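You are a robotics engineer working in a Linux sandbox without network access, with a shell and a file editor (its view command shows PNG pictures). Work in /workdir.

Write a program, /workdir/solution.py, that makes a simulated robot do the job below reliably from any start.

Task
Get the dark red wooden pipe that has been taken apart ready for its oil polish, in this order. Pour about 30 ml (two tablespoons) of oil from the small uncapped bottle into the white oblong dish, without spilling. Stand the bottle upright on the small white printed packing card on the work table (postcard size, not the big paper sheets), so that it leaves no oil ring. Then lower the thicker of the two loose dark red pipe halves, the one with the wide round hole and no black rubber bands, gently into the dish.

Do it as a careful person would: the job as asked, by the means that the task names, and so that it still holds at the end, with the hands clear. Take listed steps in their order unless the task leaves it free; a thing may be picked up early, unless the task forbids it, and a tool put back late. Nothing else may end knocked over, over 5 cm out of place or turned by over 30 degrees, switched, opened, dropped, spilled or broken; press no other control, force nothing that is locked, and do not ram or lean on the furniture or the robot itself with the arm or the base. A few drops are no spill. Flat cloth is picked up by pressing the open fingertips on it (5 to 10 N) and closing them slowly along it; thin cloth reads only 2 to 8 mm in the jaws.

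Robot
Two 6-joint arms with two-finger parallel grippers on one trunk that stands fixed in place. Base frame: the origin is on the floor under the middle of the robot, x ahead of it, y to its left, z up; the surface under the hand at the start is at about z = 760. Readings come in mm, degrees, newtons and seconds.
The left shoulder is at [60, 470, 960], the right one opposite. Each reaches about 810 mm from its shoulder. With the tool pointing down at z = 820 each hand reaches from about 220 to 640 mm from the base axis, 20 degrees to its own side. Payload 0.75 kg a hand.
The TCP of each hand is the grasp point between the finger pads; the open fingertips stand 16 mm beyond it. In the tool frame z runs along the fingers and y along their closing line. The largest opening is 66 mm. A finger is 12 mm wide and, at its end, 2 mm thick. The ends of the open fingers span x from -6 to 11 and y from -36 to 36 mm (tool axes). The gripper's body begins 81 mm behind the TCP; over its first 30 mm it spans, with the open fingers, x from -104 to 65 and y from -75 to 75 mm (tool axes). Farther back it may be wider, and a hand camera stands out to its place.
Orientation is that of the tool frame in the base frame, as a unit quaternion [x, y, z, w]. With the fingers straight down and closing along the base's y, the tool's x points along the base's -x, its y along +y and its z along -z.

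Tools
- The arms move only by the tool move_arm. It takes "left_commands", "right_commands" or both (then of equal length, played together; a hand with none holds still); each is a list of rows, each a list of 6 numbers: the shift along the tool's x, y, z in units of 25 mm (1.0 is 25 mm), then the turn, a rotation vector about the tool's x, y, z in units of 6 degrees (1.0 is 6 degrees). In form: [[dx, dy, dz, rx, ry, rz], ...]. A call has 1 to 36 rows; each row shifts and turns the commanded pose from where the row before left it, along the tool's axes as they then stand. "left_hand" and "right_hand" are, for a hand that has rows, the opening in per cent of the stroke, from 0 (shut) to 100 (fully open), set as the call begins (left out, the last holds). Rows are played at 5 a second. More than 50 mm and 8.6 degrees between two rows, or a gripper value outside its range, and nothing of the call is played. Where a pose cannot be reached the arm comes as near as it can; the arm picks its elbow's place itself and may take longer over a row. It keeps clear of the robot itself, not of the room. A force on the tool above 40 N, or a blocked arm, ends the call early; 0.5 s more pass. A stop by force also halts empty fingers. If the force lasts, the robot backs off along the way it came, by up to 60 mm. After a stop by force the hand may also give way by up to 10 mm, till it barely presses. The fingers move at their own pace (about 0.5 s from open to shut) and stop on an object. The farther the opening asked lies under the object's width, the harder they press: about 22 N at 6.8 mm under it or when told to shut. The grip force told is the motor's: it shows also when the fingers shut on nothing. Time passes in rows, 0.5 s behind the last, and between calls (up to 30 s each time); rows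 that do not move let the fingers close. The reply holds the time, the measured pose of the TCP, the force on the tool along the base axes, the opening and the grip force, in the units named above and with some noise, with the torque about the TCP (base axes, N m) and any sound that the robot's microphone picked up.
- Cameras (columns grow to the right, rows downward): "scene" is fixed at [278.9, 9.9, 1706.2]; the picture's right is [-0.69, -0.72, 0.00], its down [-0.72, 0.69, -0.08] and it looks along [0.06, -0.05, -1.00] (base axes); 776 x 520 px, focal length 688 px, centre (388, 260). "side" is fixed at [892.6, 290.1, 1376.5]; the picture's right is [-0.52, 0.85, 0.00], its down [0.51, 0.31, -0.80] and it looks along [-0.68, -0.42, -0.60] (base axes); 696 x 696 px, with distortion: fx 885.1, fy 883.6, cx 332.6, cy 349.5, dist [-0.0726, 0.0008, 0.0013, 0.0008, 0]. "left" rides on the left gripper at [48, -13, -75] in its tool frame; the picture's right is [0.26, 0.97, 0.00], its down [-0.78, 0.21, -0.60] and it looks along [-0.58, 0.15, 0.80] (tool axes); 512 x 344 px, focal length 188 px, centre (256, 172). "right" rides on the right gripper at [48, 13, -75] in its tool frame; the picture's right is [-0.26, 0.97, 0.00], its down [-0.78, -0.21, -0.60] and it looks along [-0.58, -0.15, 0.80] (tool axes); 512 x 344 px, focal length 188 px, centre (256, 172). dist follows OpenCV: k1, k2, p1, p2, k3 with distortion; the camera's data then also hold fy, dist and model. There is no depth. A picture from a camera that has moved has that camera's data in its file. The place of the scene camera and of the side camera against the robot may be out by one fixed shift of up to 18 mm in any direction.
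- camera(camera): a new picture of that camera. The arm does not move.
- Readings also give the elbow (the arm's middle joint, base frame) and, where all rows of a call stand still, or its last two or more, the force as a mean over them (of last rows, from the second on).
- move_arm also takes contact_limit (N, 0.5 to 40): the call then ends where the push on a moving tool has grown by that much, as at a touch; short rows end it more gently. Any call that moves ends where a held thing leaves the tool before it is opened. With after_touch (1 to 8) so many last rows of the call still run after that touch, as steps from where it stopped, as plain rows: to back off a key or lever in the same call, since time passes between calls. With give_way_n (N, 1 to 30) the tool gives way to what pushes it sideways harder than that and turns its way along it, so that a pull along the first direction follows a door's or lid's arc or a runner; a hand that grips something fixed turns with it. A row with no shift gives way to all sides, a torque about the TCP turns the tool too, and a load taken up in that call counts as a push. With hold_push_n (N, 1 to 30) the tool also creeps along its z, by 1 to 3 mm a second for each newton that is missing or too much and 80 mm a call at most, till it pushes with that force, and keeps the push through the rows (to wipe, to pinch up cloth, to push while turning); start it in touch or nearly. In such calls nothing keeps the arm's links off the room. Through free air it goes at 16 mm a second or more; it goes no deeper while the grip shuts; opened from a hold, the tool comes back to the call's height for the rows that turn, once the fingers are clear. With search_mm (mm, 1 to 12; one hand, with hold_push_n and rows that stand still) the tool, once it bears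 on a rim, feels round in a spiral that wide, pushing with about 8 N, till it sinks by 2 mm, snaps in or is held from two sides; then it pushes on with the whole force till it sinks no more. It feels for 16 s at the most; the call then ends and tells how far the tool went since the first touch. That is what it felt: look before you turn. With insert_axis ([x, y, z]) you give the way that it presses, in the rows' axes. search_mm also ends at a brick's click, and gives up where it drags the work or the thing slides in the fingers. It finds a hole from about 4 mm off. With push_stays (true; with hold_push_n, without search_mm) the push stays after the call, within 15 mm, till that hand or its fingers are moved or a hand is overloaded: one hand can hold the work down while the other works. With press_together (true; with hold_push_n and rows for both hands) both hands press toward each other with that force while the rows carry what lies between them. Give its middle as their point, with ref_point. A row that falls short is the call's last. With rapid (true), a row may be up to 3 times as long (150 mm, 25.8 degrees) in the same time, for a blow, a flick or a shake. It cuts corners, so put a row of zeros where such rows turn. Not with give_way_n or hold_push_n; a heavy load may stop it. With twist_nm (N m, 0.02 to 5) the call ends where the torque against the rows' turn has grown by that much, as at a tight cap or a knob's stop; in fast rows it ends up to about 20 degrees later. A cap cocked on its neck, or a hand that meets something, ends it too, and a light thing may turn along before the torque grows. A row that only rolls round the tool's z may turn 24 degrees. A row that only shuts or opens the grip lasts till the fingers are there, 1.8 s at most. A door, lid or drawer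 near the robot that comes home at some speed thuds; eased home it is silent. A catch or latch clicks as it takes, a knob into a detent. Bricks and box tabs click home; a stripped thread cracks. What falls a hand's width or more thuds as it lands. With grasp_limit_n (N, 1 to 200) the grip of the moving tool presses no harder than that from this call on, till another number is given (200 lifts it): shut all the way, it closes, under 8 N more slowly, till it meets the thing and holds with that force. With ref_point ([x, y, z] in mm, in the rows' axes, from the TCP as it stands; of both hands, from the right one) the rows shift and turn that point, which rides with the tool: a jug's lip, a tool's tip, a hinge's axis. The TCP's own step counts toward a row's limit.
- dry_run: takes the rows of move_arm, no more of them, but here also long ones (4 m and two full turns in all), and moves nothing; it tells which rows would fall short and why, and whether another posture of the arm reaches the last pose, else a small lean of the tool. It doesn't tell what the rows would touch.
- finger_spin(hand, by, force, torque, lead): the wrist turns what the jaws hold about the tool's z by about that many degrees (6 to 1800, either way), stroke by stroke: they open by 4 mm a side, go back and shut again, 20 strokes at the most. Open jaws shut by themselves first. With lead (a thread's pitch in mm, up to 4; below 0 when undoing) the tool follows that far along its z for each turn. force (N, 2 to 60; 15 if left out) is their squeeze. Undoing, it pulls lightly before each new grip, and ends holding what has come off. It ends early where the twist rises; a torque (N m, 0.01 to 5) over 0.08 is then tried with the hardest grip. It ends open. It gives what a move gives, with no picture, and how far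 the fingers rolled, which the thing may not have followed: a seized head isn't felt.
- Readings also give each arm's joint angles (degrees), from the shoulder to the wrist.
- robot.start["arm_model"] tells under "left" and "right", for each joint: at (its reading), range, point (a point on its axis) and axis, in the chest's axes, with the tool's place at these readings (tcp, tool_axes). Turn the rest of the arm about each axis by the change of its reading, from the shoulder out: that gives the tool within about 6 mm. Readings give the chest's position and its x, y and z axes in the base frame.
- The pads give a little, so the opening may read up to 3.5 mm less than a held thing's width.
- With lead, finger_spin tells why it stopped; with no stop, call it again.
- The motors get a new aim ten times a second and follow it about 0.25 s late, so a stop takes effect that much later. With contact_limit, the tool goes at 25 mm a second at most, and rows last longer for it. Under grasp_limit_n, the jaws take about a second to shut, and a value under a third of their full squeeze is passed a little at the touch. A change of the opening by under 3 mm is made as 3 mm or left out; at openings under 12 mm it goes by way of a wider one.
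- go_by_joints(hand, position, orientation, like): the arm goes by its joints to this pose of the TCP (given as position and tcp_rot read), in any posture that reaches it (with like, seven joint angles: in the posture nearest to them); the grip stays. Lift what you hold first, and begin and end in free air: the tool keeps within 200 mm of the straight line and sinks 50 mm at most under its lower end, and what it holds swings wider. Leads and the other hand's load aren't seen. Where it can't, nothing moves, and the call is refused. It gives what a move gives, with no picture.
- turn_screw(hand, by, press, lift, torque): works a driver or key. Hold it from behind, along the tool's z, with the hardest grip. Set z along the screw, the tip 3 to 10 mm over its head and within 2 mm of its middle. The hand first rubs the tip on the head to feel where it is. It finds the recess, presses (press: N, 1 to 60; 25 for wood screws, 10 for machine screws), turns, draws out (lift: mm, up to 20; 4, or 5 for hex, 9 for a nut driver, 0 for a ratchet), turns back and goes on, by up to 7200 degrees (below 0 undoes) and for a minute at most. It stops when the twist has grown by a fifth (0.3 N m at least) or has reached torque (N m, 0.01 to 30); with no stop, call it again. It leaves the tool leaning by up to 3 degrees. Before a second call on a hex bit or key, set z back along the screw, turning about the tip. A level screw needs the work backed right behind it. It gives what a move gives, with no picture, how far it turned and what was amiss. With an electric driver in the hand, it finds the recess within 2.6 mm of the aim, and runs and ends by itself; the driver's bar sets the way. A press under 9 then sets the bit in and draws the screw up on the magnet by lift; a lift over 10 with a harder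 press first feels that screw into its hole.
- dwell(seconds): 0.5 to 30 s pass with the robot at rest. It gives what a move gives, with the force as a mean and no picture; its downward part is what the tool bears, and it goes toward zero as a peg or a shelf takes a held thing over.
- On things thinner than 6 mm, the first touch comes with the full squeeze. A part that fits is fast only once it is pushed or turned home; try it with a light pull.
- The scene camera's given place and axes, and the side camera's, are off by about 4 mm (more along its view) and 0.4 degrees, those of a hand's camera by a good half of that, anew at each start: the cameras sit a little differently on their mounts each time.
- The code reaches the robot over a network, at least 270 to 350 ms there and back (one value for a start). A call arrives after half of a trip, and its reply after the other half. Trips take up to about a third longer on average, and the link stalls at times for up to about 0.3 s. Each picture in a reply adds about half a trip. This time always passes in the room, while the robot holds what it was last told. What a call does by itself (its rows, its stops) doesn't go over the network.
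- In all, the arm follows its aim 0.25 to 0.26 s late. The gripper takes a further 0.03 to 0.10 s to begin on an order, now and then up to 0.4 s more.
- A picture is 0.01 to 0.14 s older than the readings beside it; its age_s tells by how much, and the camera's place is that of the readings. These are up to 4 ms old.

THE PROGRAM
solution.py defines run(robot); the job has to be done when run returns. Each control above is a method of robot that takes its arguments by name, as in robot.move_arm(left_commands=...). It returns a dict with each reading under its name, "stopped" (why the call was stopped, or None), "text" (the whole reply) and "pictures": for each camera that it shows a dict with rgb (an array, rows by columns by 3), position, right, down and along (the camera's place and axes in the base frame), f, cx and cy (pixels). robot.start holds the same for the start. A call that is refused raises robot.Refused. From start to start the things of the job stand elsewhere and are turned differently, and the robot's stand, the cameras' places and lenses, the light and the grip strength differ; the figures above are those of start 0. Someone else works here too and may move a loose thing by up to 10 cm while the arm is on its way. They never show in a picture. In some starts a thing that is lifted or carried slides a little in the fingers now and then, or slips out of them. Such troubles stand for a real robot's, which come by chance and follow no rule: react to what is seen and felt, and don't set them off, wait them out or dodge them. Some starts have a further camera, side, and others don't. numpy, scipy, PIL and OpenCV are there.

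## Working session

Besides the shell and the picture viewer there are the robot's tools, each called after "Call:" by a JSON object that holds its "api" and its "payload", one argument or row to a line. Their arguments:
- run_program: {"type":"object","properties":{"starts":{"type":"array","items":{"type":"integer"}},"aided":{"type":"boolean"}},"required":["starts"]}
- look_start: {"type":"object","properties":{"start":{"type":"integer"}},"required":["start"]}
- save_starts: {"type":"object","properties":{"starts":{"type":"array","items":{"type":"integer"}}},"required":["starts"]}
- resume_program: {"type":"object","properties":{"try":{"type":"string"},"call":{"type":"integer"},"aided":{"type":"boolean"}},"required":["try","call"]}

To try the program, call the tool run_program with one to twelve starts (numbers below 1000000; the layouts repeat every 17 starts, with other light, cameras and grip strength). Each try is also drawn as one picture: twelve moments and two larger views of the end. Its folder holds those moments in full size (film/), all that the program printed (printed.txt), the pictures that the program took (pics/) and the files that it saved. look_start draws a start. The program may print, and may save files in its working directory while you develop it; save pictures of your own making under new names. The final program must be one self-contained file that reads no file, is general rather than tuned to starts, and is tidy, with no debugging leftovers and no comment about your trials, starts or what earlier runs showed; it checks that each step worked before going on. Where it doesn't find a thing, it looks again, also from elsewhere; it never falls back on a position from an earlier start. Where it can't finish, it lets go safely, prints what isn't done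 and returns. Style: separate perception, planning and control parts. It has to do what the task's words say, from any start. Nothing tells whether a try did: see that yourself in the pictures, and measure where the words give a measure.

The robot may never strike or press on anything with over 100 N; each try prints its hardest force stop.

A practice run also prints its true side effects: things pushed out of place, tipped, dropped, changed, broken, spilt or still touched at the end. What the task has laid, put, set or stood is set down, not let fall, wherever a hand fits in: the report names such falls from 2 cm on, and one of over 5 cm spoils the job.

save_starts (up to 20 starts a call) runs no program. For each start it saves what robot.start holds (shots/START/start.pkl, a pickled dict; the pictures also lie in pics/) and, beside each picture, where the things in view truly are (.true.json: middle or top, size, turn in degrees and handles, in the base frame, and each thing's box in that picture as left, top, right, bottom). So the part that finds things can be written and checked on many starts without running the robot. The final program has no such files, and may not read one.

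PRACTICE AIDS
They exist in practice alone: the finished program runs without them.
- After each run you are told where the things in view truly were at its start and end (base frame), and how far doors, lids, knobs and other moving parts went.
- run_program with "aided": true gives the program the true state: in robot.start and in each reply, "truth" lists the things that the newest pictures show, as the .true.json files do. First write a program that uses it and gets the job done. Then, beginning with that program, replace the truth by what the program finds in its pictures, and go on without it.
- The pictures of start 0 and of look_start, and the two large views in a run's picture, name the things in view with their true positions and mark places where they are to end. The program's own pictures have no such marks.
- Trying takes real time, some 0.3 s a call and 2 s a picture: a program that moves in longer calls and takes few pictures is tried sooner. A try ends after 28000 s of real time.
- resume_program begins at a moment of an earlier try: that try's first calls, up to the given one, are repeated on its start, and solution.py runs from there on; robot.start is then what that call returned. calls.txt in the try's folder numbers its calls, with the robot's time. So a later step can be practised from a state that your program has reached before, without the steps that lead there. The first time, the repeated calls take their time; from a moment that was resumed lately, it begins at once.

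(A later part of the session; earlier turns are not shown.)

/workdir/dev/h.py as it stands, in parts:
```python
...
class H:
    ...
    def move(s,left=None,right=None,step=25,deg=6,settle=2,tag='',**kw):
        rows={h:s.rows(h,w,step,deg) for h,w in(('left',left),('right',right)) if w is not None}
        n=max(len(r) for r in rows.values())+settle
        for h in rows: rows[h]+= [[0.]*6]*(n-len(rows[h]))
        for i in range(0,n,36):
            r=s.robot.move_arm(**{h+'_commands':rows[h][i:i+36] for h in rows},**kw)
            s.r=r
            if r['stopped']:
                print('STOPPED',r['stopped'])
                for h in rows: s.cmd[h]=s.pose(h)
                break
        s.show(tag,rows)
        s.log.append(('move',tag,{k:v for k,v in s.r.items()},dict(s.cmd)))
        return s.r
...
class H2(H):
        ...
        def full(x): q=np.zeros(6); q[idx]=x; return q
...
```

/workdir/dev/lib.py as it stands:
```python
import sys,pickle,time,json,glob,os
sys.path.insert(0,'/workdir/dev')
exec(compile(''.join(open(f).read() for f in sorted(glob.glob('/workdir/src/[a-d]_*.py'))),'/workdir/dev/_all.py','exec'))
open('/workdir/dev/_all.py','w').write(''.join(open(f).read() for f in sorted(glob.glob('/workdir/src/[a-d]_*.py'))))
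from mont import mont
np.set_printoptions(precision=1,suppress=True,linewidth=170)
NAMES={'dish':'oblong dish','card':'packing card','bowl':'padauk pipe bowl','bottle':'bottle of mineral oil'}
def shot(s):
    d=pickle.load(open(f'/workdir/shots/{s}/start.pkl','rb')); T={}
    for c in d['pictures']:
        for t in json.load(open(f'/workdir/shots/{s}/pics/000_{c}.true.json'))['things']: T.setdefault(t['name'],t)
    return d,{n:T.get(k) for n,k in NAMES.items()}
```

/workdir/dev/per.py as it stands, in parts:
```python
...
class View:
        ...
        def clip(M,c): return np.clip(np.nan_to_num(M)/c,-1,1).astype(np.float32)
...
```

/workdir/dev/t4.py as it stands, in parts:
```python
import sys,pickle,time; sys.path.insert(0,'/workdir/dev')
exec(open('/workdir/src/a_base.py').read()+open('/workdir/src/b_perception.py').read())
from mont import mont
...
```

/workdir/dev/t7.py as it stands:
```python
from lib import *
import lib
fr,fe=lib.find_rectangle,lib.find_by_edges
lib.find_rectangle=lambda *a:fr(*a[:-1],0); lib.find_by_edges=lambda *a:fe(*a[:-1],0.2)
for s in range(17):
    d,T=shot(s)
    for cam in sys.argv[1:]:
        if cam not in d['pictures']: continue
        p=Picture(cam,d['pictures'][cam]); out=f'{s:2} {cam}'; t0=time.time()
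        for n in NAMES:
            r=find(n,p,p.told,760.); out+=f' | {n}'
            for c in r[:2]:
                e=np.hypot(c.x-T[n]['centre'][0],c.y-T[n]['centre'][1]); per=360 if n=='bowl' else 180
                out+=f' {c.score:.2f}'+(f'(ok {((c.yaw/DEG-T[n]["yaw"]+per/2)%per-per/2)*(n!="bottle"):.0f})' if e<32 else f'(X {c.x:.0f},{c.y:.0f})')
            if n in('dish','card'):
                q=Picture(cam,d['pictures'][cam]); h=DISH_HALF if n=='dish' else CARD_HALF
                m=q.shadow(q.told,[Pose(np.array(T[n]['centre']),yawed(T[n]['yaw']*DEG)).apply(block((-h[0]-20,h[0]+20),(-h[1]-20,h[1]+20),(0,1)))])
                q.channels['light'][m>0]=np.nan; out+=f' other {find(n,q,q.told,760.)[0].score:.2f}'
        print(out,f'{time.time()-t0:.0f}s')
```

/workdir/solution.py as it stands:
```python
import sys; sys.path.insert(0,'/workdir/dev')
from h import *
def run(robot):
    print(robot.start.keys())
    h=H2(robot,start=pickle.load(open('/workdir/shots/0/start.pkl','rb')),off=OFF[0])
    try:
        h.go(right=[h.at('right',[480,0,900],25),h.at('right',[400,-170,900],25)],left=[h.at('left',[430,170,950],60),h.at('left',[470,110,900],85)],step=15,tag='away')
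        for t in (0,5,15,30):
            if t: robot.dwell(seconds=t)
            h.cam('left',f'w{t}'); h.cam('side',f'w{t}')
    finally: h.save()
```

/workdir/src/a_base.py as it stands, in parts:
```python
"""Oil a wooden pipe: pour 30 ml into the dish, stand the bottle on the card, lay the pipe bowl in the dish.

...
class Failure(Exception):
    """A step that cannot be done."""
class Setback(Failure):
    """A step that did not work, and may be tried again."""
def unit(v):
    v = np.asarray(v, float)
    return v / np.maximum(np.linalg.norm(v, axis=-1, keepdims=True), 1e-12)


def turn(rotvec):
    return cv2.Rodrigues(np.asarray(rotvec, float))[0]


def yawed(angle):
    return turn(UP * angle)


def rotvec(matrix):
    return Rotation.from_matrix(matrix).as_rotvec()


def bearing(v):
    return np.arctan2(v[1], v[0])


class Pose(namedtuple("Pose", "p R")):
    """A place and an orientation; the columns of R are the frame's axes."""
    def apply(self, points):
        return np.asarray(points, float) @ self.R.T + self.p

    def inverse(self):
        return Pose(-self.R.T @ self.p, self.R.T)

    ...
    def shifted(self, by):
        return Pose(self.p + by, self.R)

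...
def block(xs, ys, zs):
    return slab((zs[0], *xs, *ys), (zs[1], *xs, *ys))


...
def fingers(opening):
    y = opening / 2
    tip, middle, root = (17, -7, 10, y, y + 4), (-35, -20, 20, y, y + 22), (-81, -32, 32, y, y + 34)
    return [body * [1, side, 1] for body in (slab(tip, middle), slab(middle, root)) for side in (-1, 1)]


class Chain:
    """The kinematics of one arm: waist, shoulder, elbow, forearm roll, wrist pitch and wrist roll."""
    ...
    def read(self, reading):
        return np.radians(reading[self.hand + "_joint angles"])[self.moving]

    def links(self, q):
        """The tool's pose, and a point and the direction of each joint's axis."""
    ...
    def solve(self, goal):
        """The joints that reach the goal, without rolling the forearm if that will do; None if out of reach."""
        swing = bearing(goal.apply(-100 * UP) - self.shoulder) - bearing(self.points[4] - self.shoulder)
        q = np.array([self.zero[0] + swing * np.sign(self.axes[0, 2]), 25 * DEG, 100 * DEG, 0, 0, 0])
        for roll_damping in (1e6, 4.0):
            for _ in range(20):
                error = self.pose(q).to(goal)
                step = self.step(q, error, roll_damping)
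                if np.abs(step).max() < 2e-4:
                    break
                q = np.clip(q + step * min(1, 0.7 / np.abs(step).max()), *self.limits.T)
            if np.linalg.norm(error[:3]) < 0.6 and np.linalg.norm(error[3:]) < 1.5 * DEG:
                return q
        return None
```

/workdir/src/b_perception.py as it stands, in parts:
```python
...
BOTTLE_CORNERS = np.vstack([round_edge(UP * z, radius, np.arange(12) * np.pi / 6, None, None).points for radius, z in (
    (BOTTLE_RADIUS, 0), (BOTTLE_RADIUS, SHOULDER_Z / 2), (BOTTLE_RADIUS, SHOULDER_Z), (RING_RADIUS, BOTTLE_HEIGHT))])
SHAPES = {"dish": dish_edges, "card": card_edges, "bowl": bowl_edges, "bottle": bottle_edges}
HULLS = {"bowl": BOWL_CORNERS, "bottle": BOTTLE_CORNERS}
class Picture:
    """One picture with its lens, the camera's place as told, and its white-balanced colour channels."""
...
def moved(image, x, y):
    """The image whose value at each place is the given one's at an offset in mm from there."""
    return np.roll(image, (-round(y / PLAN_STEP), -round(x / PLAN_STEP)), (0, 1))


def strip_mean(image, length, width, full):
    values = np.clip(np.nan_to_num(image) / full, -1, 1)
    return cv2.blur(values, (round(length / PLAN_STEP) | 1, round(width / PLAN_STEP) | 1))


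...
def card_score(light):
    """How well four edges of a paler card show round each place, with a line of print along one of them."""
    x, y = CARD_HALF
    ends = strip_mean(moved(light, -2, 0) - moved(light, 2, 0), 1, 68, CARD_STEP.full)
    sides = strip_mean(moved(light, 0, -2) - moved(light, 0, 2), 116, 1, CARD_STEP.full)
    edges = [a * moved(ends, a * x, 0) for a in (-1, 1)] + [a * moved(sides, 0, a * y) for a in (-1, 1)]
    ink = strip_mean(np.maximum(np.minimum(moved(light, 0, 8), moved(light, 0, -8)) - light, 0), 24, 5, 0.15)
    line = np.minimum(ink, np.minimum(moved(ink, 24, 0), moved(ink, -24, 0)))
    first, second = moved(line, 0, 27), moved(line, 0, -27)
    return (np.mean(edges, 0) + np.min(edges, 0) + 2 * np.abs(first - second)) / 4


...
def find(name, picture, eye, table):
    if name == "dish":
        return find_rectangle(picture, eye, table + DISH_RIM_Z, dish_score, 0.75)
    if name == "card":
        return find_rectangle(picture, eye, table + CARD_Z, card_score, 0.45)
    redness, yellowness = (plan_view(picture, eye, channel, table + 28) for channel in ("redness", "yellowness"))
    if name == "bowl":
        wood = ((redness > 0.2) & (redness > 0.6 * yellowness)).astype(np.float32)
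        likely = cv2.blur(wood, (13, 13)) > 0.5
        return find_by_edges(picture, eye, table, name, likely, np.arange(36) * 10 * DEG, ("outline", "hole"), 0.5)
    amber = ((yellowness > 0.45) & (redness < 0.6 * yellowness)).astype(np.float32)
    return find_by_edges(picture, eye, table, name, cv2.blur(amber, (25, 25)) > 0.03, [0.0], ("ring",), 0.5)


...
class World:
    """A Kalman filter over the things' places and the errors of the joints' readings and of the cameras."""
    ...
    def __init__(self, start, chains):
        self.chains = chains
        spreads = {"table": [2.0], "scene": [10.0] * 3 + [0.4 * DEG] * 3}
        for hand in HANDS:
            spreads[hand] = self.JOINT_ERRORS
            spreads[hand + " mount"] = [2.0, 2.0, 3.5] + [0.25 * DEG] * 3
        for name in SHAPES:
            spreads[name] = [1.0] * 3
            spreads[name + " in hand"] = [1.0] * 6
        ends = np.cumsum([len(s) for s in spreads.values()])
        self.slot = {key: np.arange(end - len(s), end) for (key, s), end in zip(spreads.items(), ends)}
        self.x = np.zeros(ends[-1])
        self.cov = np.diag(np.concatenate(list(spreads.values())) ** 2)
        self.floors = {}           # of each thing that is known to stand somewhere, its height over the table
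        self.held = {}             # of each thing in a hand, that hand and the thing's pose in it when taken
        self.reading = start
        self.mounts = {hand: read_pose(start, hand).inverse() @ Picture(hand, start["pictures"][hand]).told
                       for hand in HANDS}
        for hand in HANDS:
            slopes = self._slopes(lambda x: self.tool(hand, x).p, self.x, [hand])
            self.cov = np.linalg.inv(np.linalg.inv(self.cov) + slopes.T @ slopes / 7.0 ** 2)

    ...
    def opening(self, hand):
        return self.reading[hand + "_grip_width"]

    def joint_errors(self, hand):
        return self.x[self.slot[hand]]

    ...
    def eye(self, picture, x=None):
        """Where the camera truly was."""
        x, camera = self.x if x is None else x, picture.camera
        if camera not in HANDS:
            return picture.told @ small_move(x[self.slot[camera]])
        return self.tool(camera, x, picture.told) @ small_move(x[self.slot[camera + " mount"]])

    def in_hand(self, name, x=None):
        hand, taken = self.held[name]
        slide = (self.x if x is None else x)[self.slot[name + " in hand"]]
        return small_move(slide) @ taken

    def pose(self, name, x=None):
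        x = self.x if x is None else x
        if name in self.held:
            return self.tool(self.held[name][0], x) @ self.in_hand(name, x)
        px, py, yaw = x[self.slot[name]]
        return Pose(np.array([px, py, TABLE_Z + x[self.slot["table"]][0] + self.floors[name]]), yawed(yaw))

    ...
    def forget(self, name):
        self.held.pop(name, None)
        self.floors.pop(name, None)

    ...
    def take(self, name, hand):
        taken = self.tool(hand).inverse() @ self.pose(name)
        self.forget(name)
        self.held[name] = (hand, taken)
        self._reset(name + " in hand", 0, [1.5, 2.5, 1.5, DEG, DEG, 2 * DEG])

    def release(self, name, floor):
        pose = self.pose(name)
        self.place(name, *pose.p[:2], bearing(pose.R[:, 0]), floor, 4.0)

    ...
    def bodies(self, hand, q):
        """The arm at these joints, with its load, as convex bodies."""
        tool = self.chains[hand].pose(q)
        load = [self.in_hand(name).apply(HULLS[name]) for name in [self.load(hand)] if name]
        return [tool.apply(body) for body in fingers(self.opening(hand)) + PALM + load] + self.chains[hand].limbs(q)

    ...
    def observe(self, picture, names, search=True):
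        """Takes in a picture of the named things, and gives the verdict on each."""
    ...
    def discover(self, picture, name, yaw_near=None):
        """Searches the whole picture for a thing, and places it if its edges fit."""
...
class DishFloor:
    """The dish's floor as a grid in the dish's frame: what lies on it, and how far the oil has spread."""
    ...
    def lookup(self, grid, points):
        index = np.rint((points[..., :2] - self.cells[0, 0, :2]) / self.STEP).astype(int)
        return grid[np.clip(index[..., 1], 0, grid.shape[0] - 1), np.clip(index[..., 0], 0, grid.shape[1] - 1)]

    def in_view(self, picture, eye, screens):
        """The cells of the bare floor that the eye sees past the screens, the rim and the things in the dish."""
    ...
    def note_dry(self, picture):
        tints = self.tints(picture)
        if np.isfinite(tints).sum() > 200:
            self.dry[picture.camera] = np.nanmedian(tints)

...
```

```bash
cd /workdir; python3 - <<'E'
s=open('src/b_perception.py').read()
s=s.replace('''    return (np.mean(edges, 0) + np.min(edges, 0) + 2 * np.abs(first - second)) / 4
''','''    clutter = strip_mean(np.abs(moved(light, 4, 4) - moved(light, -4, -4)), 90, 24, 0.4)
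    return (np.mean(edges, 0) + np.min(edges, 0) + 2 * np.abs(first - second)) / 4 - clutter
''').replace('dish_score, 0.75','dish_score, 0.77').replace('card_score, 0.45','card_score, 0.6').replace('("outline", "hole"), 0.5)','("outline", "hole"), 0.65)')
open('src/b_perception.py','w').write(s)
E
cat > src/c_planning.py <<'E'


# ======================================================================================
# Planning
# ======================================================================================

Grip = namedtuple("Grip", "hand tool opening")          # the tool's pose in the thing's frame
Pour = namedtuple("Pour", "spot side pitch height")     # the spot is in the dish's frame

BOTTLE_GRIP_Z, BOWL_GRIP = 58.0, np.array([-8.0, 0.0, 24.0])
BOWL_OPENING = 50.0
STANDOFF = 100.0           # how far before a grip the straight approach begins
CARRY_HEIGHT = 50.0        # of a load's underside over the table
CARRY_TILT, FIRST_TILT, LAST_TILT = 40 * DEG, 68 * DEG, 100 * DEG


@lru_cache(maxsize=None)
def gripper_points(opening):
    """Points strewn over the gripper, in the tool's frame."""
    points = []
    for corners in fingers(opening) + PALM:
        counts = [int(np.linalg.norm(corners[k] - corners[0]) / 22) + 2 for k in (4, 2, 1)]
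        grid = np.stack(np.meshgrid(*[np.linspace(0, 1, count) for count in counts])).reshape(3, -1)
        points.append(np.column_stack([ndimage.map_coordinates(corners[:, k].reshape(2, 2, 2), grid, order=1)
                                       for k in range(3)]))
    return np.vstack(points)


def block_distance(points, corners):
    """From each point to an upright block."""
    low, high = corners.min(0), corners.max(0)
    beyond = np.maximum(low - points, points - high)
    return np.linalg.norm(np.maximum(beyond, 0), axis=1) + np.minimum(beyond.max(1), 0)


def pointing(heading, pitch, roll):
    """The tool's orientation, with its fingers pitched down from the level heading."""
    return yawed(heading) @ turn([0, np.pi / 2 + pitch, 0]) @ yawed(roll)


def backed_off(tool, distance):
    return tool.shifted(distance * (0.2 * UP - tool.R[:, 2]))


class Planner:
    """Chooses poses and paths, as true joint angles, for the world as it is known."""

    SOLIDS = {"dish": block((-DISH_HALF[0], DISH_HALF[0]), (-DISH_HALF[1], DISH_HALF[1]), (0, DISH_CONTENTS_Z)),
              "bowl": block((-BOWL_HALF[0], BOWL_HALF[0]), (-BOWL_PINS_HALF, BOWL_PINS_HALF), (0, BOWL_TALL))}

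    def __init__(self, world):
        self.world = world
        self.chains = world.chains

    def arm_points(self, hand, q, opening=None):
        """Points on the arm, and how far the arm reaches round each."""
        tool, joints, _ = self.chains[hand].links(q)
        gripper = tool.apply(gripper_points(round(opening or self.world.opening(hand))))
        limbs = np.vstack([np.linspace(joints[2], joints[4], 8), np.linspace(joints[1], joints[2], 8)[3:]])
        return np.vstack([gripper, limbs]), np.concatenate([np.zeros(len(gripper)), np.full(len(limbs), 50.0)])

    def clearance(self, hand, q, ignore=(), opening=None):
        """The least gap between the arm with its load and everything else; "load" and things may be ignored."""
        world, load = self.world, self.world.load(hand)
        points, radii = self.arm_points(hand, q, opening)
        if load and "load" not in ignore:
            carried = (self.chains[hand].pose(q) @ world.in_hand(load)).apply(HULLS[load])
            points, radii = np.vstack([points, carried]), np.concatenate([radii, np.zeros(len(carried))])
        gaps = [points[:, 2] - world.table, block_distance(points, PLATFORM)]
        for name in set(world.floors) - set(ignore) - {"card"}:
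            local = world.pose(name).inverse().apply(points)
            if name == "bottle":
                local[:, 0], local[:, 1] = np.hypot(local[:, 0], local[:, 1]), 0
            gaps.append(block_distance(local, self.SOLIDS.get(name, BOTTLE_CORNERS)))
        if "arm" not in ignore:
            other = HANDS[1 - HANDS.index(hand)]
            gaps.append(self.arm_gaps(points, other, world.joints(other)))
        return (np.min(gaps, 0) - radii).min()

    def arm_gaps(self, points, hand, q):
        others, radii = self.arm_points(hand, q)
        distances, nearest = cKDTree(others).query(points)
        return distances - radii[nearest] - 15

    def in_plane(self, hand, rider, target, pitch, roll):
        """The tool's pose in the arm's own upright plane that brings a point of the tool's frame to the target."""
        offset = pointing(0, pitch, roll) @ rider
        reach = target - self.chains[hand].shoulder
        heading = bearing(reach) - np.arcsin(np.clip(offset[1] / np.hypot(*reach[:2]), -1, 1))
        return Pose(target - yawed(heading) @ offset, pointing(heading, pitch, roll))

    def route(self, hand, goal):
        """Joint angles to pass through on the way to the goal, over things if they are in the way."""
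        chain, start = self.chains[hand], self.world.joints(hand)
        needed = min(25, self.clearance(hand, start) - 3, self.clearance(hand, goal) - 3)
        ends = [[[]] + [[raised] for raised in (chain.solve(chain.pose(q).shifted(h * UP)) for h in (40, 100, 170))
                        if raised is not None] for q in (start, goal)]
        for i, j in sorted(np.ndindex(*map(len, ends)), key=sum):
            way = [start] + ends[0][i] + ends[1][j] + [goal]
            if all(self.clearance(hand, q) >= needed for a, b in zip(way, way[1:])
                   for q in np.linspace(a, b, int(np.abs(b - a).max() / (4 * DEG)) + 2)[1:]):
                return way[1:]
        raise Setback(f"there is no free way for the {hand} arm")

    def reach(self, hand, tool):
        q = self.chains[hand].solve(tool)
        if q is None:
            raise Setback(f"the {hand} arm cannot reach far enough")
        return q

    def gap_at(self, hand, tools, **options):
        """The least clearance at these poses of the tool; far below zero if one is out of reach."""
        least = np.inf
        for tool in tools:
            q = self.chains[hand].solve(tool)
            if q is None:
                return -1e3
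            least = min(least, self.clearance(hand, q, **options))
        return least

    def rest(self, hand):
        """The tool's pose out of the way of the work and of the scene camera."""
        place = np.array([340.0, 0.85 * self.chains[hand].shoulder[1], self.world.table + 300])
        if self.world.load(hand) == "bottle":
            return self.bottle_at(place - 160 * UP)
        return self.in_plane(hand, np.zeros(3), place, 90 * DEG, 0)

    def view(self, hand, target, distance, pitch, roll):
        """The tool's pose that shows the target to the hand's camera, clear of the fingers."""
        return self.in_plane(hand, self.world.mounts[hand].apply(distance * unit([0, -0.42, 1])), target, pitch, roll)

    def views(self, hand, target):
        """Some different views of the target, with a wide berth round the arm."""
        for pitch, roll in ((85, 30), (60, -30), (70, 0), (50, 25)):
            for distance in (310, 370, 430):
                tool = self.view(hand, target, distance, pitch * DEG, roll * DEG)
                if self.gap_at(hand, [tool]) > 55:
                    yield tool
                    break

    def search_views(self, hand):
        """Views from high up that together cover the work area."""
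        side = np.sign(self.chains[hand].shoulder[1])
        for (x, y), pitch in itertools.product(((420, 60), (370, 220), (480, -110)), (80, 62)):
            tool = self.view(hand, np.array([x, side * y, self.world.table]), 380, pitch * DEG, 0)
            if self.gap_at(hand, [tool]) > 90:
                yield tool

    def nearest_hands(self, place):
        return sorted(HANDS, key=lambda hand: np.linalg.norm(place - self.chains[hand].shoulder))

    def approach_gap(self, name, grip):
        tool = self.world.pose(name) @ grip.tool
        return self.gap_at(grip.hand, [backed_off(tool, d) for d in (0, STANDOFF / 2, STANDOFF)],
                           ignore=(name, "arm"), opening=grip.opening)

    def bottle_grip(self):
        """A grip round the bottle's middle, as level as its surroundings allow."""
        bottle, options = self.world.pose("bottle"), []
        for rank, hand in enumerate(self.nearest_hands(bottle.p)):
            for pitch in range(30, 63, 4):
                tool = self.in_plane(hand, -3 * UP, bottle.p + BOTTLE_GRIP_Z * UP, pitch * DEG, 0)
                grip = Grip(hand, bottle.inverse() @ tool, FULL_OPENING)
                gap = self.approach_gap("bottle", grip)
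                if gap > 4:
                    options.append((pitch + 30 * rank + 2 * max(0, 16 - gap), grip))
        if not options:
            raise Failure("there is no room to grip the bottle")
        return min(options, key=lambda option: option[0])[1]

    def bottle_at(self, target, rider=0.0, tilt=0.0, side=0, pitch=None):
        """The tool's pose that brings a point on the held bottle's axis to the target, tilted by the wrist's roll."""
        bottle = self.world.in_hand("bottle")
        axis = bottle.R[:, 2]
        level = np.arcsin(-axis[2])
        pitch = level if pitch is None else level + (pitch - level) * min(1, tilt / FIRST_TILT)
        swing = np.arccos(np.clip((np.cos(tilt) + np.sin(pitch) * axis[2]) / (np.cos(level) * np.cos(pitch)), -1, 1))
        return self.in_plane(self.world.held["bottle"][0], bottle.apply(rider * UP), target, pitch,
                             side * swing - bearing(-axis))

    def pouring(self, pour, tilt):
        """The tool's pose with the bottle's mouth over the spot, and its foot clear of the dish."""
        foot_below_mouth = BOTTLE_HEIGHT * np.cos(tilt) + BOTTLE_RADIUS * np.sin(tilt)
        mouth = self.world.pose("dish").apply(pour.spot)
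        mouth[2] = self.world.table + max(pour.height, CARRY_HEIGHT + foot_below_mouth)
        return self.bottle_at(mouth, BOTTLE_HEIGHT, tilt, pour.side, pour.pitch)

    def pour(self, floor, scene, spot=None):
        """Where and how to pour: over bare floor well inside the dish, low, and in the scene camera's view."""
        hand, options = self.world.held["bottle"][0], []
        chain = self.chains[hand]
        inside = (DISH_FLOOR_HALF - np.abs(floor.cells[..., :2])).min(-1)
        merit = np.minimum(floor.room + 10, inside) - 0.04 * np.linalg.norm(
            self.world.pose("dish").apply(floor.cells) - chain.shoulder, axis=-1)
        ranked = floor.cells.reshape(-1, 3)[np.argsort(-merit.ravel())]
        nearer = [cell for cell in ranked[:1500] if abs(cell[0]) < abs(ranked[0, 0]) - 40 and floor.lookup(floor.room, cell) > 14]
        for place in [spot] if spot is not None else [ranked[0]] + nearer[:1]:
            for side, pitch in itertools.product((-1, 1), (28, 18, 8, 0)):
                for height in range(88, 135, 9):
                    pour = Pour(place, side, pitch * DEG, height)
                    tools = [self.pouring(pour, tilt) for tilt in (LAST_TILT, 85 * DEG, FIRST_TILT, CARRY_TILT)]
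                    gap = self.gap_at(hand, tools, ignore=("arm",))
                    if gap > 14:
                        q = chain.solve(tools[1])
                        seen = floor.in_view(scene, self.world.eye(scene), self.world.bodies(hand, q))
                        awkward = max(0, 10 - abs(q[4]) / DEG) + max(0, 45 - q[2] / DEG)
                        options.append((height + 2 * awkward - 40 * seen[floor.floor].mean(), pour))
                    if gap > 14 or gap < -100:
                        break
            if options:
                return min(options, key=lambda option: option[0])[1]
        raise Failure("there is no way to pour into the dish")

    def watch(self, hand, floor, pour, scene, lens):
        """A view of the dish for the free hand that shows what the pouring arm hides from the scene camera."""
        world, pourer = self.world, self.world.held["bottle"][0]
        postures = [self.reach(pourer, self.pouring(pour, tilt)) for tilt in (85 * DEG, CARRY_TILT, LAST_TILT)]
        screens = world.bodies(pourer, postures[0])
        covered = floor.in_view(scene, world.eye(scene), screens)
        options = []
        for distance, pitch, roll in itertools.product((250, 320, 390), (28, 40, 55, 70), (-45, 0, 45)):
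            tool = self.view(hand, world.pose("dish").p, distance, pitch * DEG, roll * DEG)
            q = self.chains[hand].solve(tool)
            if q is None or self.clearance(hand, q, ignore=("arm",)) < 45:
                continue
            if min(self.arm_gaps(self.arm_points(hand, q)[0], pourer, posture).min() for posture in postures) < 45:
                continue
            own = floor.in_view(lens, tool @ world.mounts[hand], screens + [tool.apply(f) for f in fingers(FULL_OPENING)])
            left = covered & floor.in_view(scene, world.eye(scene), world.bodies(hand, q))
            options.append(((own | left).sum() + 0.5 * own.sum() - distance, tool))
        return max(options, key=lambda option: option[0])[1] if options else None

    def bowl_places(self, floor):
        """Poses for the bowl in the dish's frame with room for the fingers, the roomiest first."""
        outline = np.vstack([self.SOLIDS["bowl"][:4] * scale for scale in (1, 0.5, (0, 1, 0), (1, 0, 0))]
                            + [[BOWL_GRIP[0] + x, side * (BOWL_OPENING / 2 + 3), 0] for x in (-12, 12) for side in (-1, 1)])
        spots, places = floor.cells[floor.room > 12], []
        for yaw in np.arange(24) * 15 * DEG:
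            room = floor.lookup(floor.room, spots[:, None] + outline @ yawed(yaw).T).min(1)
            ease = room + 0.02 * floor.lookup(floor.room, spots)
            places += [(room[i], Pose(spots[i], yawed(yaw))) for i in np.argsort(-ease)[:1] if room[i] > 0]
        return sorted(places, key=lambda place: -place[0])

    def bowl_place(self, grip, floor):
        """The best pose in the dish's frame for a bowl held like this, with its merit; None if there is none."""
        dish, best = self.world.pose("dish"), None
        for room, place in self.bowl_places(floor):
            if best and room < best[0]:
                break
            tool = dish @ place @ grip.tool
            gap = self.gap_at(grip.hand, [tool.shifted(1.3 * CARRY_HEIGHT * UP), backed_off(tool, STANDOFF / 2), tool.shifted(20 * UP)],
                              ignore=("dish", "bowl", "load", "arm"), opening=grip.opening)
            merit = room - max(0, 25 - gap)
            if gap > 8 and (best is None or merit > best[0]):
                best = (merit, place)
        return best

    def bowl_grip(self, floor):
        """A grip across the bowl's tall end, leaning as little as the reach to the dish allows."""
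        for hand in self.nearest_hands(self.world.pose("bowl").p):
            options = []
            for lean, flip in itertools.product((0, -12, 12, -24, 24), (0, np.pi)):
                grip = Grip(hand, Pose(BOWL_GRIP, pointing(0, (90 + lean) * DEG, flip)), BOWL_OPENING)
                gap = self.approach_gap("bowl", grip)
                place = self.bowl_place(grip, floor) if gap > -8 else None
                if place:
                    wrist = self.reach(hand, self.world.pose("bowl") @ grip.tool)[5]
                    options.append((place[0] + min(gap, 5) - 0.2 * abs(lean) - abs(wrist), grip))
            if options:
                return max(options, key=lambda option: option[0])[1]
        raise Failure("there is no way to take the pipe bowl to the dish")
E
cat > src/d_control.py <<'E'


# ======================================================================================
# Control
# ======================================================================================

WIDTHS = {"bottle": 2 * BOTTLE_RADIUS, "bowl": 2 * BOWL_HALF[1]}
BRISK, CAREFUL, SLOW = 32.0, 14.0, 4.0     # mm a row
ATTEMPTS = 5


class Arms:
    """Plays paths as rows, and makes up for the joints' errors, sag and friction."""

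    def __init__(self, robot, world):
        self.robot, self.world, self.chains = robot, world, world.chains
        self.command = {hand: self.chains[hand].read(world.reading) for hand in HANDS}

    def _rows(self, hand, commands, pace):
        chain, rows, q = self.chains[hand], [], self.command[hand]
        for goal in commands:
            span = chain.pose(q).to(chain.pose(goal))
            turning = max(np.linalg.norm(span[3:]), np.abs(goal - q).max()) / DEG
            count = int(max(np.linalg.norm(span[:3]), 5 * turning) / pace) + 1
            poses = [chain.pose(between) for between in np.linspace(q, goal, count + 1)]
            for before, after in zip(poses, poses[1:]):
                step = before.inverse() @ after
                rows.append([*map(float, step.p / 25), *map(float, rotvec(step.R) / (6 * DEG))])
            q = goal
        return rows

    def _call(self, hand, rows, **options):
        reply = self.world.reading = self.robot.move_arm(**{hand + "_commands": rows}, **options)
        if reply["stopped"] or "out of reach" in reply["text"]:
            self.command[hand] = self.chains[hand].read(reply)
        load = self.world.load(hand)
        if load and not self.holds(hand, load):
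            self.world.forget(load)
            raise Setback(f"the {load} slipped out of the fingers")
        if reply["stopped"]:
            raise Setback(f"the {hand} arm was stopped: {reply['stopped']}")

    def _play(self, hand, commands, pace):
        rows = self._rows(hand, commands, pace) + [[0.0] * 6]
        self.command[hand] = commands[-1]
        for first in range(0, len(rows), 36):
            self._call(hand, rows[first:first + 36])

    def follow(self, hand, way, pace):
        """Goes through these true joint angles."""
        self._play(hand, [q - self.world.joint_errors(hand) for q in way], pace)

    def nudge(self, hand, tool, pace=CAREFUL):
        """Moves the command on by what the tool lacks of this nearby pose."""
        step = self.chains[hand].step(self.world.joints(hand), self.world.tool(hand).to(tool), 30.0)
        self._play(hand, [self.command[hand] + step], pace)

    def settle(self, hand, tool, within):
        for _ in range(5):
            error = self.world.tool(hand).to(tool)
            if np.linalg.norm(error[:3]) < within and np.linalg.norm(error[3:]) < within * DEG:
                return
            self.nudge(hand, tool)

    def grip(self, hand, opening):
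        self._call(hand, [[0.0] * 6] * 5, **{hand + "_hand": 100 * opening / FULL_OPENING})

    def holds(self, hand, name):
        return -7 < self.world.opening(hand) - WIDTHS[name] < 5

    def wait(self, seconds):
        self.world.reading = self.robot.dwell(seconds=float(seconds))


class Job:
    """The steps of the job, each with its checks."""

    def __init__(self, robot):
        self.robot = robot
        self.world = World(robot.start, {hand: Chain(robot.start, hand) for hand in HANDS})
        self.planner = Planner(self.world)
        self.arms = Arms(robot, self.world)
        self.pictures = {camera: Picture(camera, robot.start["pictures"][camera]) for camera in HANDS + ("scene",)}
        self.floor = None
        self.dish_yaw = None
        self.taken_from = {}
        self.source = None         # where the oil lands, in the dish's frame
        self.oil = 0.0
        self.pouring_tilt = FIRST_TILT
        self.undone = ["pour the oil", "stand the bottle on the card", "lower the pipe bowl into the dish"]

    # ---- moving

    def pace(self, hand):
        return CAREFUL if self.world.load(hand) else BRISK

    def go(self, hand, tool):
        self.arms.follow(hand, self.planner.route(hand, self.planner.reach(hand, tool)), self.pace(hand))

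    def glide(self, hand, tool, pace=CAREFUL):
        """Moves the tool along a straight line."""
        now = self.world.tool(hand)
        span = now.to(tool)
        shares = np.linspace(0, 1, int(np.linalg.norm(span[:3]) / 35) + 2)[1:]
        self.arms.follow(hand, [self.planner.reach(hand, Pose(now.p + s * span[:3], turn(s * span[3:]) @ now.R))
                                for s in shares], pace)

    def back_off(self, hand):
        """Draws an empty hand straight back from whatever is between its fingers."""
        tool = self.world.tool(hand)
        for distance in (STANDOFF, STANDOFF / 2):
            if tool.p[2] < self.world.table + 140 and self.world.chains[hand].solve(backed_off(tool, distance)) is not None:
                return self.glide(hand, backed_off(tool, distance))

    def rest(self, hand):
        goal = self.planner.rest(hand)
        if np.linalg.norm(self.world.tool(hand).p - goal.p) > 50:
            if not self.world.load(hand):
                self.back_off(hand)
            self.go(hand, goal)

    # ---- looking

    def picture(self, camera):
        self.pictures[camera] = Picture(camera, self.robot.camera(camera=camera)["pictures"][camera])
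        return self.pictures[camera]

    def look(self, camera):
        """Takes a picture, follows the load in it, and gives the verdicts on the things that stand about."""
        picture, load = self.picture(camera), camera in HANDS and self.world.load(camera)
        if load:
            self.world.follow(picture, load)
        return self.world.observe(picture, list(self.world.floors))

    def still_there(self, name, cameras):
        """Whether a camera confirms the thing's place."""
        return any(self.look(camera)[name] for camera in cameras)

    def viewpoints(self):
        """Pictures to search: from above, then with the arms out of the way, then from the free hands."""
        yield self.picture("scene")
        for hand in sorted(HANDS, key=lambda hand: bool(self.world.load(hand))):
            if np.linalg.norm(self.world.tool(hand).p - self.planner.rest(hand).p) > 50:
                self.rest(hand)
                yield self.picture("scene")
        for hand in HANDS:
            if not self.world.load(hand):
                for tool in self.planner.search_views(hand):
                    self.go(hand, tool)
                    yield self.picture(hand)
                self.rest(hand)

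    def locate(self, name):
        """Finds a thing whose place is unknown or has changed."""
        self.world.forget(name)
        if not any(self.world.discover(picture, name, self.dish_yaw) for picture in self.viewpoints()):
            raise Failure(f"the {name} is nowhere to be seen standing on the table")
        if name == "dish":
            self.dish_yaw = bearing(self.world.pose(name).R[:, 0])

    def refresh(self):
        """Checks all things from above, and finds those that are missing or were moved."""
        picture = self.picture("scene")
        verdicts = self.world.observe(picture, list(self.world.floors))
        for name in SHAPES:
            if name not in self.world.held and verdicts.get(name, False) is False:
                self.locate(name)

    def survey(self):
        """Finds the things, and learns each arm's errors from views of them."""
        for hand in HANDS:
            self.rest(hand)
        self.refresh()
        for hand in HANDS:
            near = min(HULLS, key=lambda name: np.linalg.norm(self.world.pose(name).p - self.world.chains[hand].shoulder))
            target, good = np.mean([self.world.pose(name).p for name in ("dish", "card", near, near)], 0), 0
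            for tool in self.planner.views(hand, target):
                self.go(hand, tool)
                good += sum(map(bool, self.look(hand).values())) >= 2
                if good == 2:
                    break
            self.rest(hand)
            if not good:
                raise Setback(f"the {hand} hand's camera does not show the things where they should be")
        self.refresh()
        self.floor = DishFloor(self.world, self.pictures["scene"])
        self.floor.note_dry(self.pictures["scene"])

    # ---- taking and setting down

    def pick(self, name, grip):
        world, hand = self.world, grip.hand
        self.rest(HANDS[1 - HANDS.index(hand)])
        if abs(world.opening(hand) - FULL_OPENING) > 3:
            self.arms.grip(hand, FULL_OPENING)
        self.go(hand, backed_off(world.pose(name) @ grip.tool, STANDOFF))
        for distance in (STANDOFF / 2, 12, None):
            if not self.still_there(name, (hand, "scene")):
                world.forget(name)
                raise Setback(f"the {name} is no longer where it was")
            if distance:
                self.glide(hand, backed_off(world.pose(name) @ grip.tool, distance))
            if distance == STANDOFF / 2 and grip.opening < FULL_OPENING:
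                self.arms.grip(hand, grip.opening)
        self.arms.settle(hand, world.pose(name) @ grip.tool, 2.0)
        self.taken_from[name] = world.pose(name)
        self.arms.grip(hand, 0)
        if not self.arms.holds(hand, name):
            self.arms.grip(hand, FULL_OPENING)
            world.forget(name)
            raise Setback(f"the fingers did not close on the {name}")
        world.take(name, hand)
        self.look(hand)
        lifted = world.tool(hand).shifted(CARRY_HEIGHT * UP)
        self.glide(hand, lifted)
        self.arms.settle(hand, lifted, 6.0)
        self.look(hand)

    def holding_at(self, name, place, height):
        """The tool's pose with the held thing this high over the place."""
        if name == "bottle":
            return self.planner.bottle_at(place.p + height * UP)
        return place.shifted(height * UP) @ self.world.in_hand(name).inverse()

    def set_down(self, name, place):
        """Lowers the held thing in short steps till it bears on what is under it, and lets go."""
        world, hand = self.world, self.world.held[name][0]
        self.arms.nudge(hand, self.holding_at(name, place, 18))
        self.look(hand)
        stalls = 0
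        while True:
            height = world.pose(name).p[2] - place.p[2]
            if stalls >= (2 if height < 5 else 5):
                break
            if height < -15:
                raise Setback(f"the {name} finds nothing to stand on")
            self.arms.nudge(hand, self.holding_at(name, place, height - np.clip(height - 7, 2.5, 8)), SLOW)
            stalls = stalls + 1 if height - (world.pose(name).p[2] - place.p[2]) < 0.8 else 0
        if height > 12:
            self.glide(hand, self.holding_at(name, place, CARRY_HEIGHT))
            raise Setback(f"something is in the way of the {name}")
        world.release(name, place.p[2] - world.table)
        self.arms.grip(hand, FULL_OPENING if name == "bottle" else BOWL_OPENING)
        self.rest(hand)

    # ---- the steps

    def take_bottle(self):
        if "bottle" not in self.world.held:
            self.refresh()
            self.pick("bottle", self.planner.bottle_grip())
        return self.world.held["bottle"][0]

    def gauge(self, cameras):
        """The least and the most oil that the dish may hold; a Setback if the dish is gone."""
        verdicts = [self.look(camera)["dish"] for camera in cameras]
        if False in verdicts and True not in verdicts:
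            self.world.forget("dish")
            raise Setback("the dish is no longer where it was")
        return self.floor.oil([self.pictures[camera] for camera in cameras], self.source)

    def dose(self, hand, pour, cameras):
        """Tilts the bottle step by step for a thin stream, till the puddle is about to be large enough."""
        tilt, flow, time = self.pouring_tilt, 0.0, self.world.reading["t"]
        at_start = self.oil
        while True:
            self.arms.nudge(hand, self.planner.pouring(pour, tilt))
            period, time = self.world.reading["t"] - time, self.world.reading["t"]
            least, most = self.gauge(cameras)
            likely = self.oil + (1.3 * flow + 2.0) * period * (self.oil > 0.5)
            oil = max(self.oil, np.clip(likely, least, most))
            flow, self.oil = (oil - self.oil) / period, oil
            lacking = OIL_WANTED - oil - 1.2 * flow
            if lacking < 0.5 + flow * period:
                if lacking > 0.5 * flow and flow > 0.2:
                    self.arms.wait(np.clip(lacking / flow, 0.5, period))
                break
            if oil < at_start + 0.7:
                self.pouring_tilt = tilt
                tilt += (3.0 if at_start < 0.5 else 1.5) * DEG
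            else:
                tilt += np.clip(0.7 + 0.8 * (min(1.6, lacking / 7) - flow), 0, 1.5) * DEG
            if tilt > LAST_TILT:
                break
        self.pouring_tilt = tilt - 3 * DEG

    def pour_oil(self):
        world, planner, hand = self.world, self.planner, self.take_bottle()
        watcher = HANDS[1 - HANDS.index(hand)]
        pour = planner.pour(self.floor, self.pictures["scene"], self.source if self.oil else None)
        self.source, cameras = pour.spot, ["scene"]
        view = planner.watch(watcher, self.floor, pour, self.pictures["scene"], self.pictures[watcher])
        if view is not None:
            self.go(watcher, view)
            cameras.append(watcher)
            self.look(watcher)
            if not self.oil:
                self.floor.note_dry(self.pictures[watcher])
        aside = planner.bottle_at(self.taken_from["bottle"].p + CARRY_HEIGHT * UP)
        for _ in range(ATTEMPTS):
            self.go(hand, planner.pouring(pour, CARRY_TILT))
            try:
                self.look(hand)
                self.gauge(cameras)
                self.arms.follow(hand, [planner.reach(hand, planner.pouring(pour, tilt))
                                        for tilt in np.linspace(CARRY_TILT, min(self.pouring_tilt, 75 * DEG), 4)[1:]], CAREFUL)
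                self.arms.settle(hand, planner.pouring(pour, min(self.pouring_tilt, 75 * DEG)), 4.0)
                self.dose(hand, pour, cameras)
            finally:
                if "bottle" in world.held:
                    self.arms.follow(hand, [planner.reach(hand, planner.pouring(pour._replace(height=pour.height + 10), tilt))
                                            for tilt in (FIRST_TILT, CARRY_TILT)], 2 * CAREFUL)
                    self.arms.wait(2)
                    self.go(hand, aside)
            self.oil = np.mean(self.gauge(cameras))
            if self.oil > OIL_WANTED - 3:
                self.rest(watcher)
                print(f"The dish holds about {self.oil:.0f} ml of oil.")
                return
        raise Failure(f"the bottle gave only about {self.oil:.0f} ml")

    def stand_bottle(self):
        world, hand = self.world, self.take_bottle()
        self.look(hand)
        self.go(hand, self.holding_at("bottle", world.pose("card"), CARRY_HEIGHT))
        if not self.still_there("card", (hand, "scene")):
            world.forget("card")
            raise Setback("the card is no longer where it was")
        self.set_down("bottle", world.pose("card").shifted(CARD_Z * UP))
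        self.refresh()
        if (np.abs(world.pose("card").inverse().apply(world.pose("bottle").p)[:2]) > np.subtract(CARD_HALF, BOTTLE_RADIUS)).any():
            raise Setback("the bottle does not stand wholly on the card")

    def lower_bowl(self):
        world = self.world
        if "bowl" not in world.held:
            self.refresh()
            self.pick("bowl", self.planner.bowl_grip(self.floor))
        hand = world.held["bowl"][0]
        choice = self.planner.bowl_place(Grip(hand, world.in_hand("bowl").inverse(), BOWL_OPENING), self.floor)
        if choice is None:
            raise Failure("there is no room for the pipe bowl in the dish")
        self.go(hand, self.holding_at("bowl", world.pose("dish") @ choice[1], CARRY_HEIGHT))
        if not self.still_there("dish", (hand, "scene")):
            world.forget("dish")
            raise Setback("the dish is no longer where it was")
        self.set_down("bowl", world.pose("dish") @ choice[1])
        self.refresh()
        if (np.abs(world.pose("dish").inverse().apply(world.pose("bowl").p)[:2]) > DISH_FLOOR_HALF).any():
            raise Setback("the pipe bowl is not in the dish")

    def attempt(self, step):
        for remaining in reversed(range(ATTEMPTS)):
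            try:
                return step()
            except Setback as setback:
                if not remaining:
                    raise
                print(f"Trying again, as {setback}.")
                self.recover()

    def recover(self):
        """Clears the empty hands away and brings the picture of the table up to date."""
        for hand in HANDS:
            if not self.world.load(hand):
                if self.world.opening(hand) < BOWL_OPENING - 5:
                    self.arms.grip(hand, BOWL_OPENING)
                self.rest(hand)
        self.refresh()

    def do(self):
        self.attempt(self.survey)
        for step in (self.pour_oil, self.stand_bottle, self.lower_bowl):
            self.attempt(step)
            self.undone.pop(0)

    def leave_safely(self):
        """Puts back what a hand still holds, and clears the hands away."""
        for name, (hand, _) in list(self.world.held.items()):
            self.go(hand, self.holding_at(name, self.taken_from[name], CARRY_HEIGHT))
            self.set_down(name, self.taken_from[name])
        for hand in HANDS:
            self.rest(hand)


def run(robot):
    job = Job(robot)
    try:
        job.do()
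        print("The job is done.")
    except (Failure, robot.Refused) as failure:
        print(f"Stopped, as {failure}. Not done: {'; '.join(job.undone)}.")
        try:
            job.leave_safely()
        except (Failure, robot.Refused) as trouble:
            print(f"The hands could not be cleared away, as {trouble}.")
E
cat > dev/tail.py <<'E'


# ---- dev recorder
import pickle as _pk, time as _tm, traceback as _tb, sys as _sys
_run=run
class _Rec:
    def __init__(s,robot): s.r=robot; s.start=robot.start; s.Refused=robot.Refused; s.log=[]
    def __getattr__(s,n):
        def f(**k):
            r=getattr(s.r,n)(**k); s.log.append((n,k,dict(r))); return r
        return f
def instrument(out):
    np.set_printoptions(precision=1,suppress=True,linewidth=200)
    def wrap(cls,name,fmt):
        old=getattr(cls,name)
        def new(s,*a,**k):
            t0=_tm.process_time(); r=old(s,*a,**k); txt=fmt(s,r,*a,**k)
            if txt: print(f'{name}: {txt}'+(f' [{_tm.process_time()-t0:.1f}s]' if _tm.process_time()-t0>1.5 else ''),file=out,flush=True)
            return r
        setattr(cls,name,new)
    def err(w,h,T):
        e=w.tool(h).to(T); return f"{h[0]} t={w.reading['t']} p={w.tool(h).p-[0,0,760]} lack={e[:3]} {np.linalg.norm(e[3:])/DEG:.1f}d q={np.degrees(w.joints(h)).round()} F={w.reading[h+'_contact_force']} w={w.opening(h)}"
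    wrap(Arms,'follow',lambda s,r,h,way,p:f'{len(way)} '+err(s.world,h,s.chains[h].pose(way[-1])))
    wrap(Arms,'nudge',lambda s,r,h,T,*a:err(s.world,h,T)+(f" tilt={np.degrees(np.arccos(s.world.pose('bottle').R[2,2])):.1f}" if s.world.load(h)=='bottle' else ''))
    wrap(Arms,'grip',lambda s,r,h,o:f"{h} {o} w={s.world.opening(h)} g={s.world.reading[h+'_grip_force']}")
    def obs(s,r,p,names,**k):
        if all(n in s.held for n in names): return ''
        return f"#{getattr(p,'n','')} {p.camera} "+' '.join(n+{True:'+',False:'X',None:'.'}[v]+(str(s.pose(n).p[:2]) if v else '') for n,v in r.items())+(f' off={np.degrees(s.joint_errors(p.camera))}' if p.camera in HANDS else '')+f' z={s.table:.1f}'
    wrap(World,'observe',obs)
    wrap(World,'follow',lambda s,r,p,n:f"#{getattr(p,'n','')} {n} {r} slide={s.x[s.slot[n+' in hand']][:3]} {np.degrees(s.x[s.slot[n+' in hand']][3:])}")
    wrap(World,'discover',lambda s,r,p,n,*a:f'{n} {p.camera} {r}')
    wrap(DishFloor,'oil',lambda s,r,*a:f'{r} dry={ {k:round(float(v),2) for k,v in s.dry.items()} }')
    wrap(Planner,'pour',lambda s,r,*a:f'{r.spot} side {r.side} pitch {r.pitch/DEG:.0f} h {r.height}')
    wrap(Planner,'watch',lambda s,r,*a:f'{r and r.p}')
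    wrap(Planner,'bottle_grip',lambda s,r:f'{r.hand} pitch {np.degrees(np.arcsin(-r.tool.R[2,2])):.0f} gap {s.approach_gap("bottle",r):.0f}')
    wrap(Planner,'bowl_grip',lambda s,r,f:f'{r.hand} z {r.tool.R[:,2]*10} gap {s.approach_gap("bowl",r):.0f}')
    old=Job.picture
    def picture(s,c):
        p=old(s,c); p.n=len(s.robot.log); return p
    Job.picture=picture
def run(robot):
    r=_Rec(robot); out=open('dbg.txt','w'); instrument(out)
    try: _run(r)
    except Exception: _tb.print_exc(file=out); print(_tb.format_exc()[-600:])
    finally:
        _pk.dump((dict(robot.start),r.log),open('log.pkl','wb')); out.close()
E
cat > build.sh <<'E'
#!/bin/bash
cd /workdir; cat src/[a-d]_*.py > solution.py
if [ "$1" = dev ]; then cat dev/tail.py >> solution.py; fi
python3 -m py_compile solution.py
E
chmod +x build.sh; ./build.sh dev; cd dev; python3 t7.py scene | sed 's/.*| card/card/; s/| bowl.*//' | tr '\n' ';'
```

```text
card 0.74(ok -0) other 0.51 ;card 0.92(ok 0) other 0.44 ;card 0.90(ok 2) other 0.50 ;card 0.93(ok 2) other 0.45 ;card 0.56(ok 0) other 0.48 ;card 0.91(ok 0) other 0.47 ;card 0.98(ok 0) other 0.49 ;card 0.91(ok 2) other 0.44 ;card 0.89(ok -2) other 0.55 ;card 0.64(X 447,5) other 0.64 ;card 0.94(ok 2) other 0.53 ;card 0.76(ok 0) other 0.52 ;card 0.95(ok 0) other 0.33 ;card 0.89(ok 0) other 0.55 ;card 0.56(X 444,41) other 0.56 ;card 0.95(ok 0) other 0.40 ;card 0.50(X 360,76) other 0.50 ;
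```

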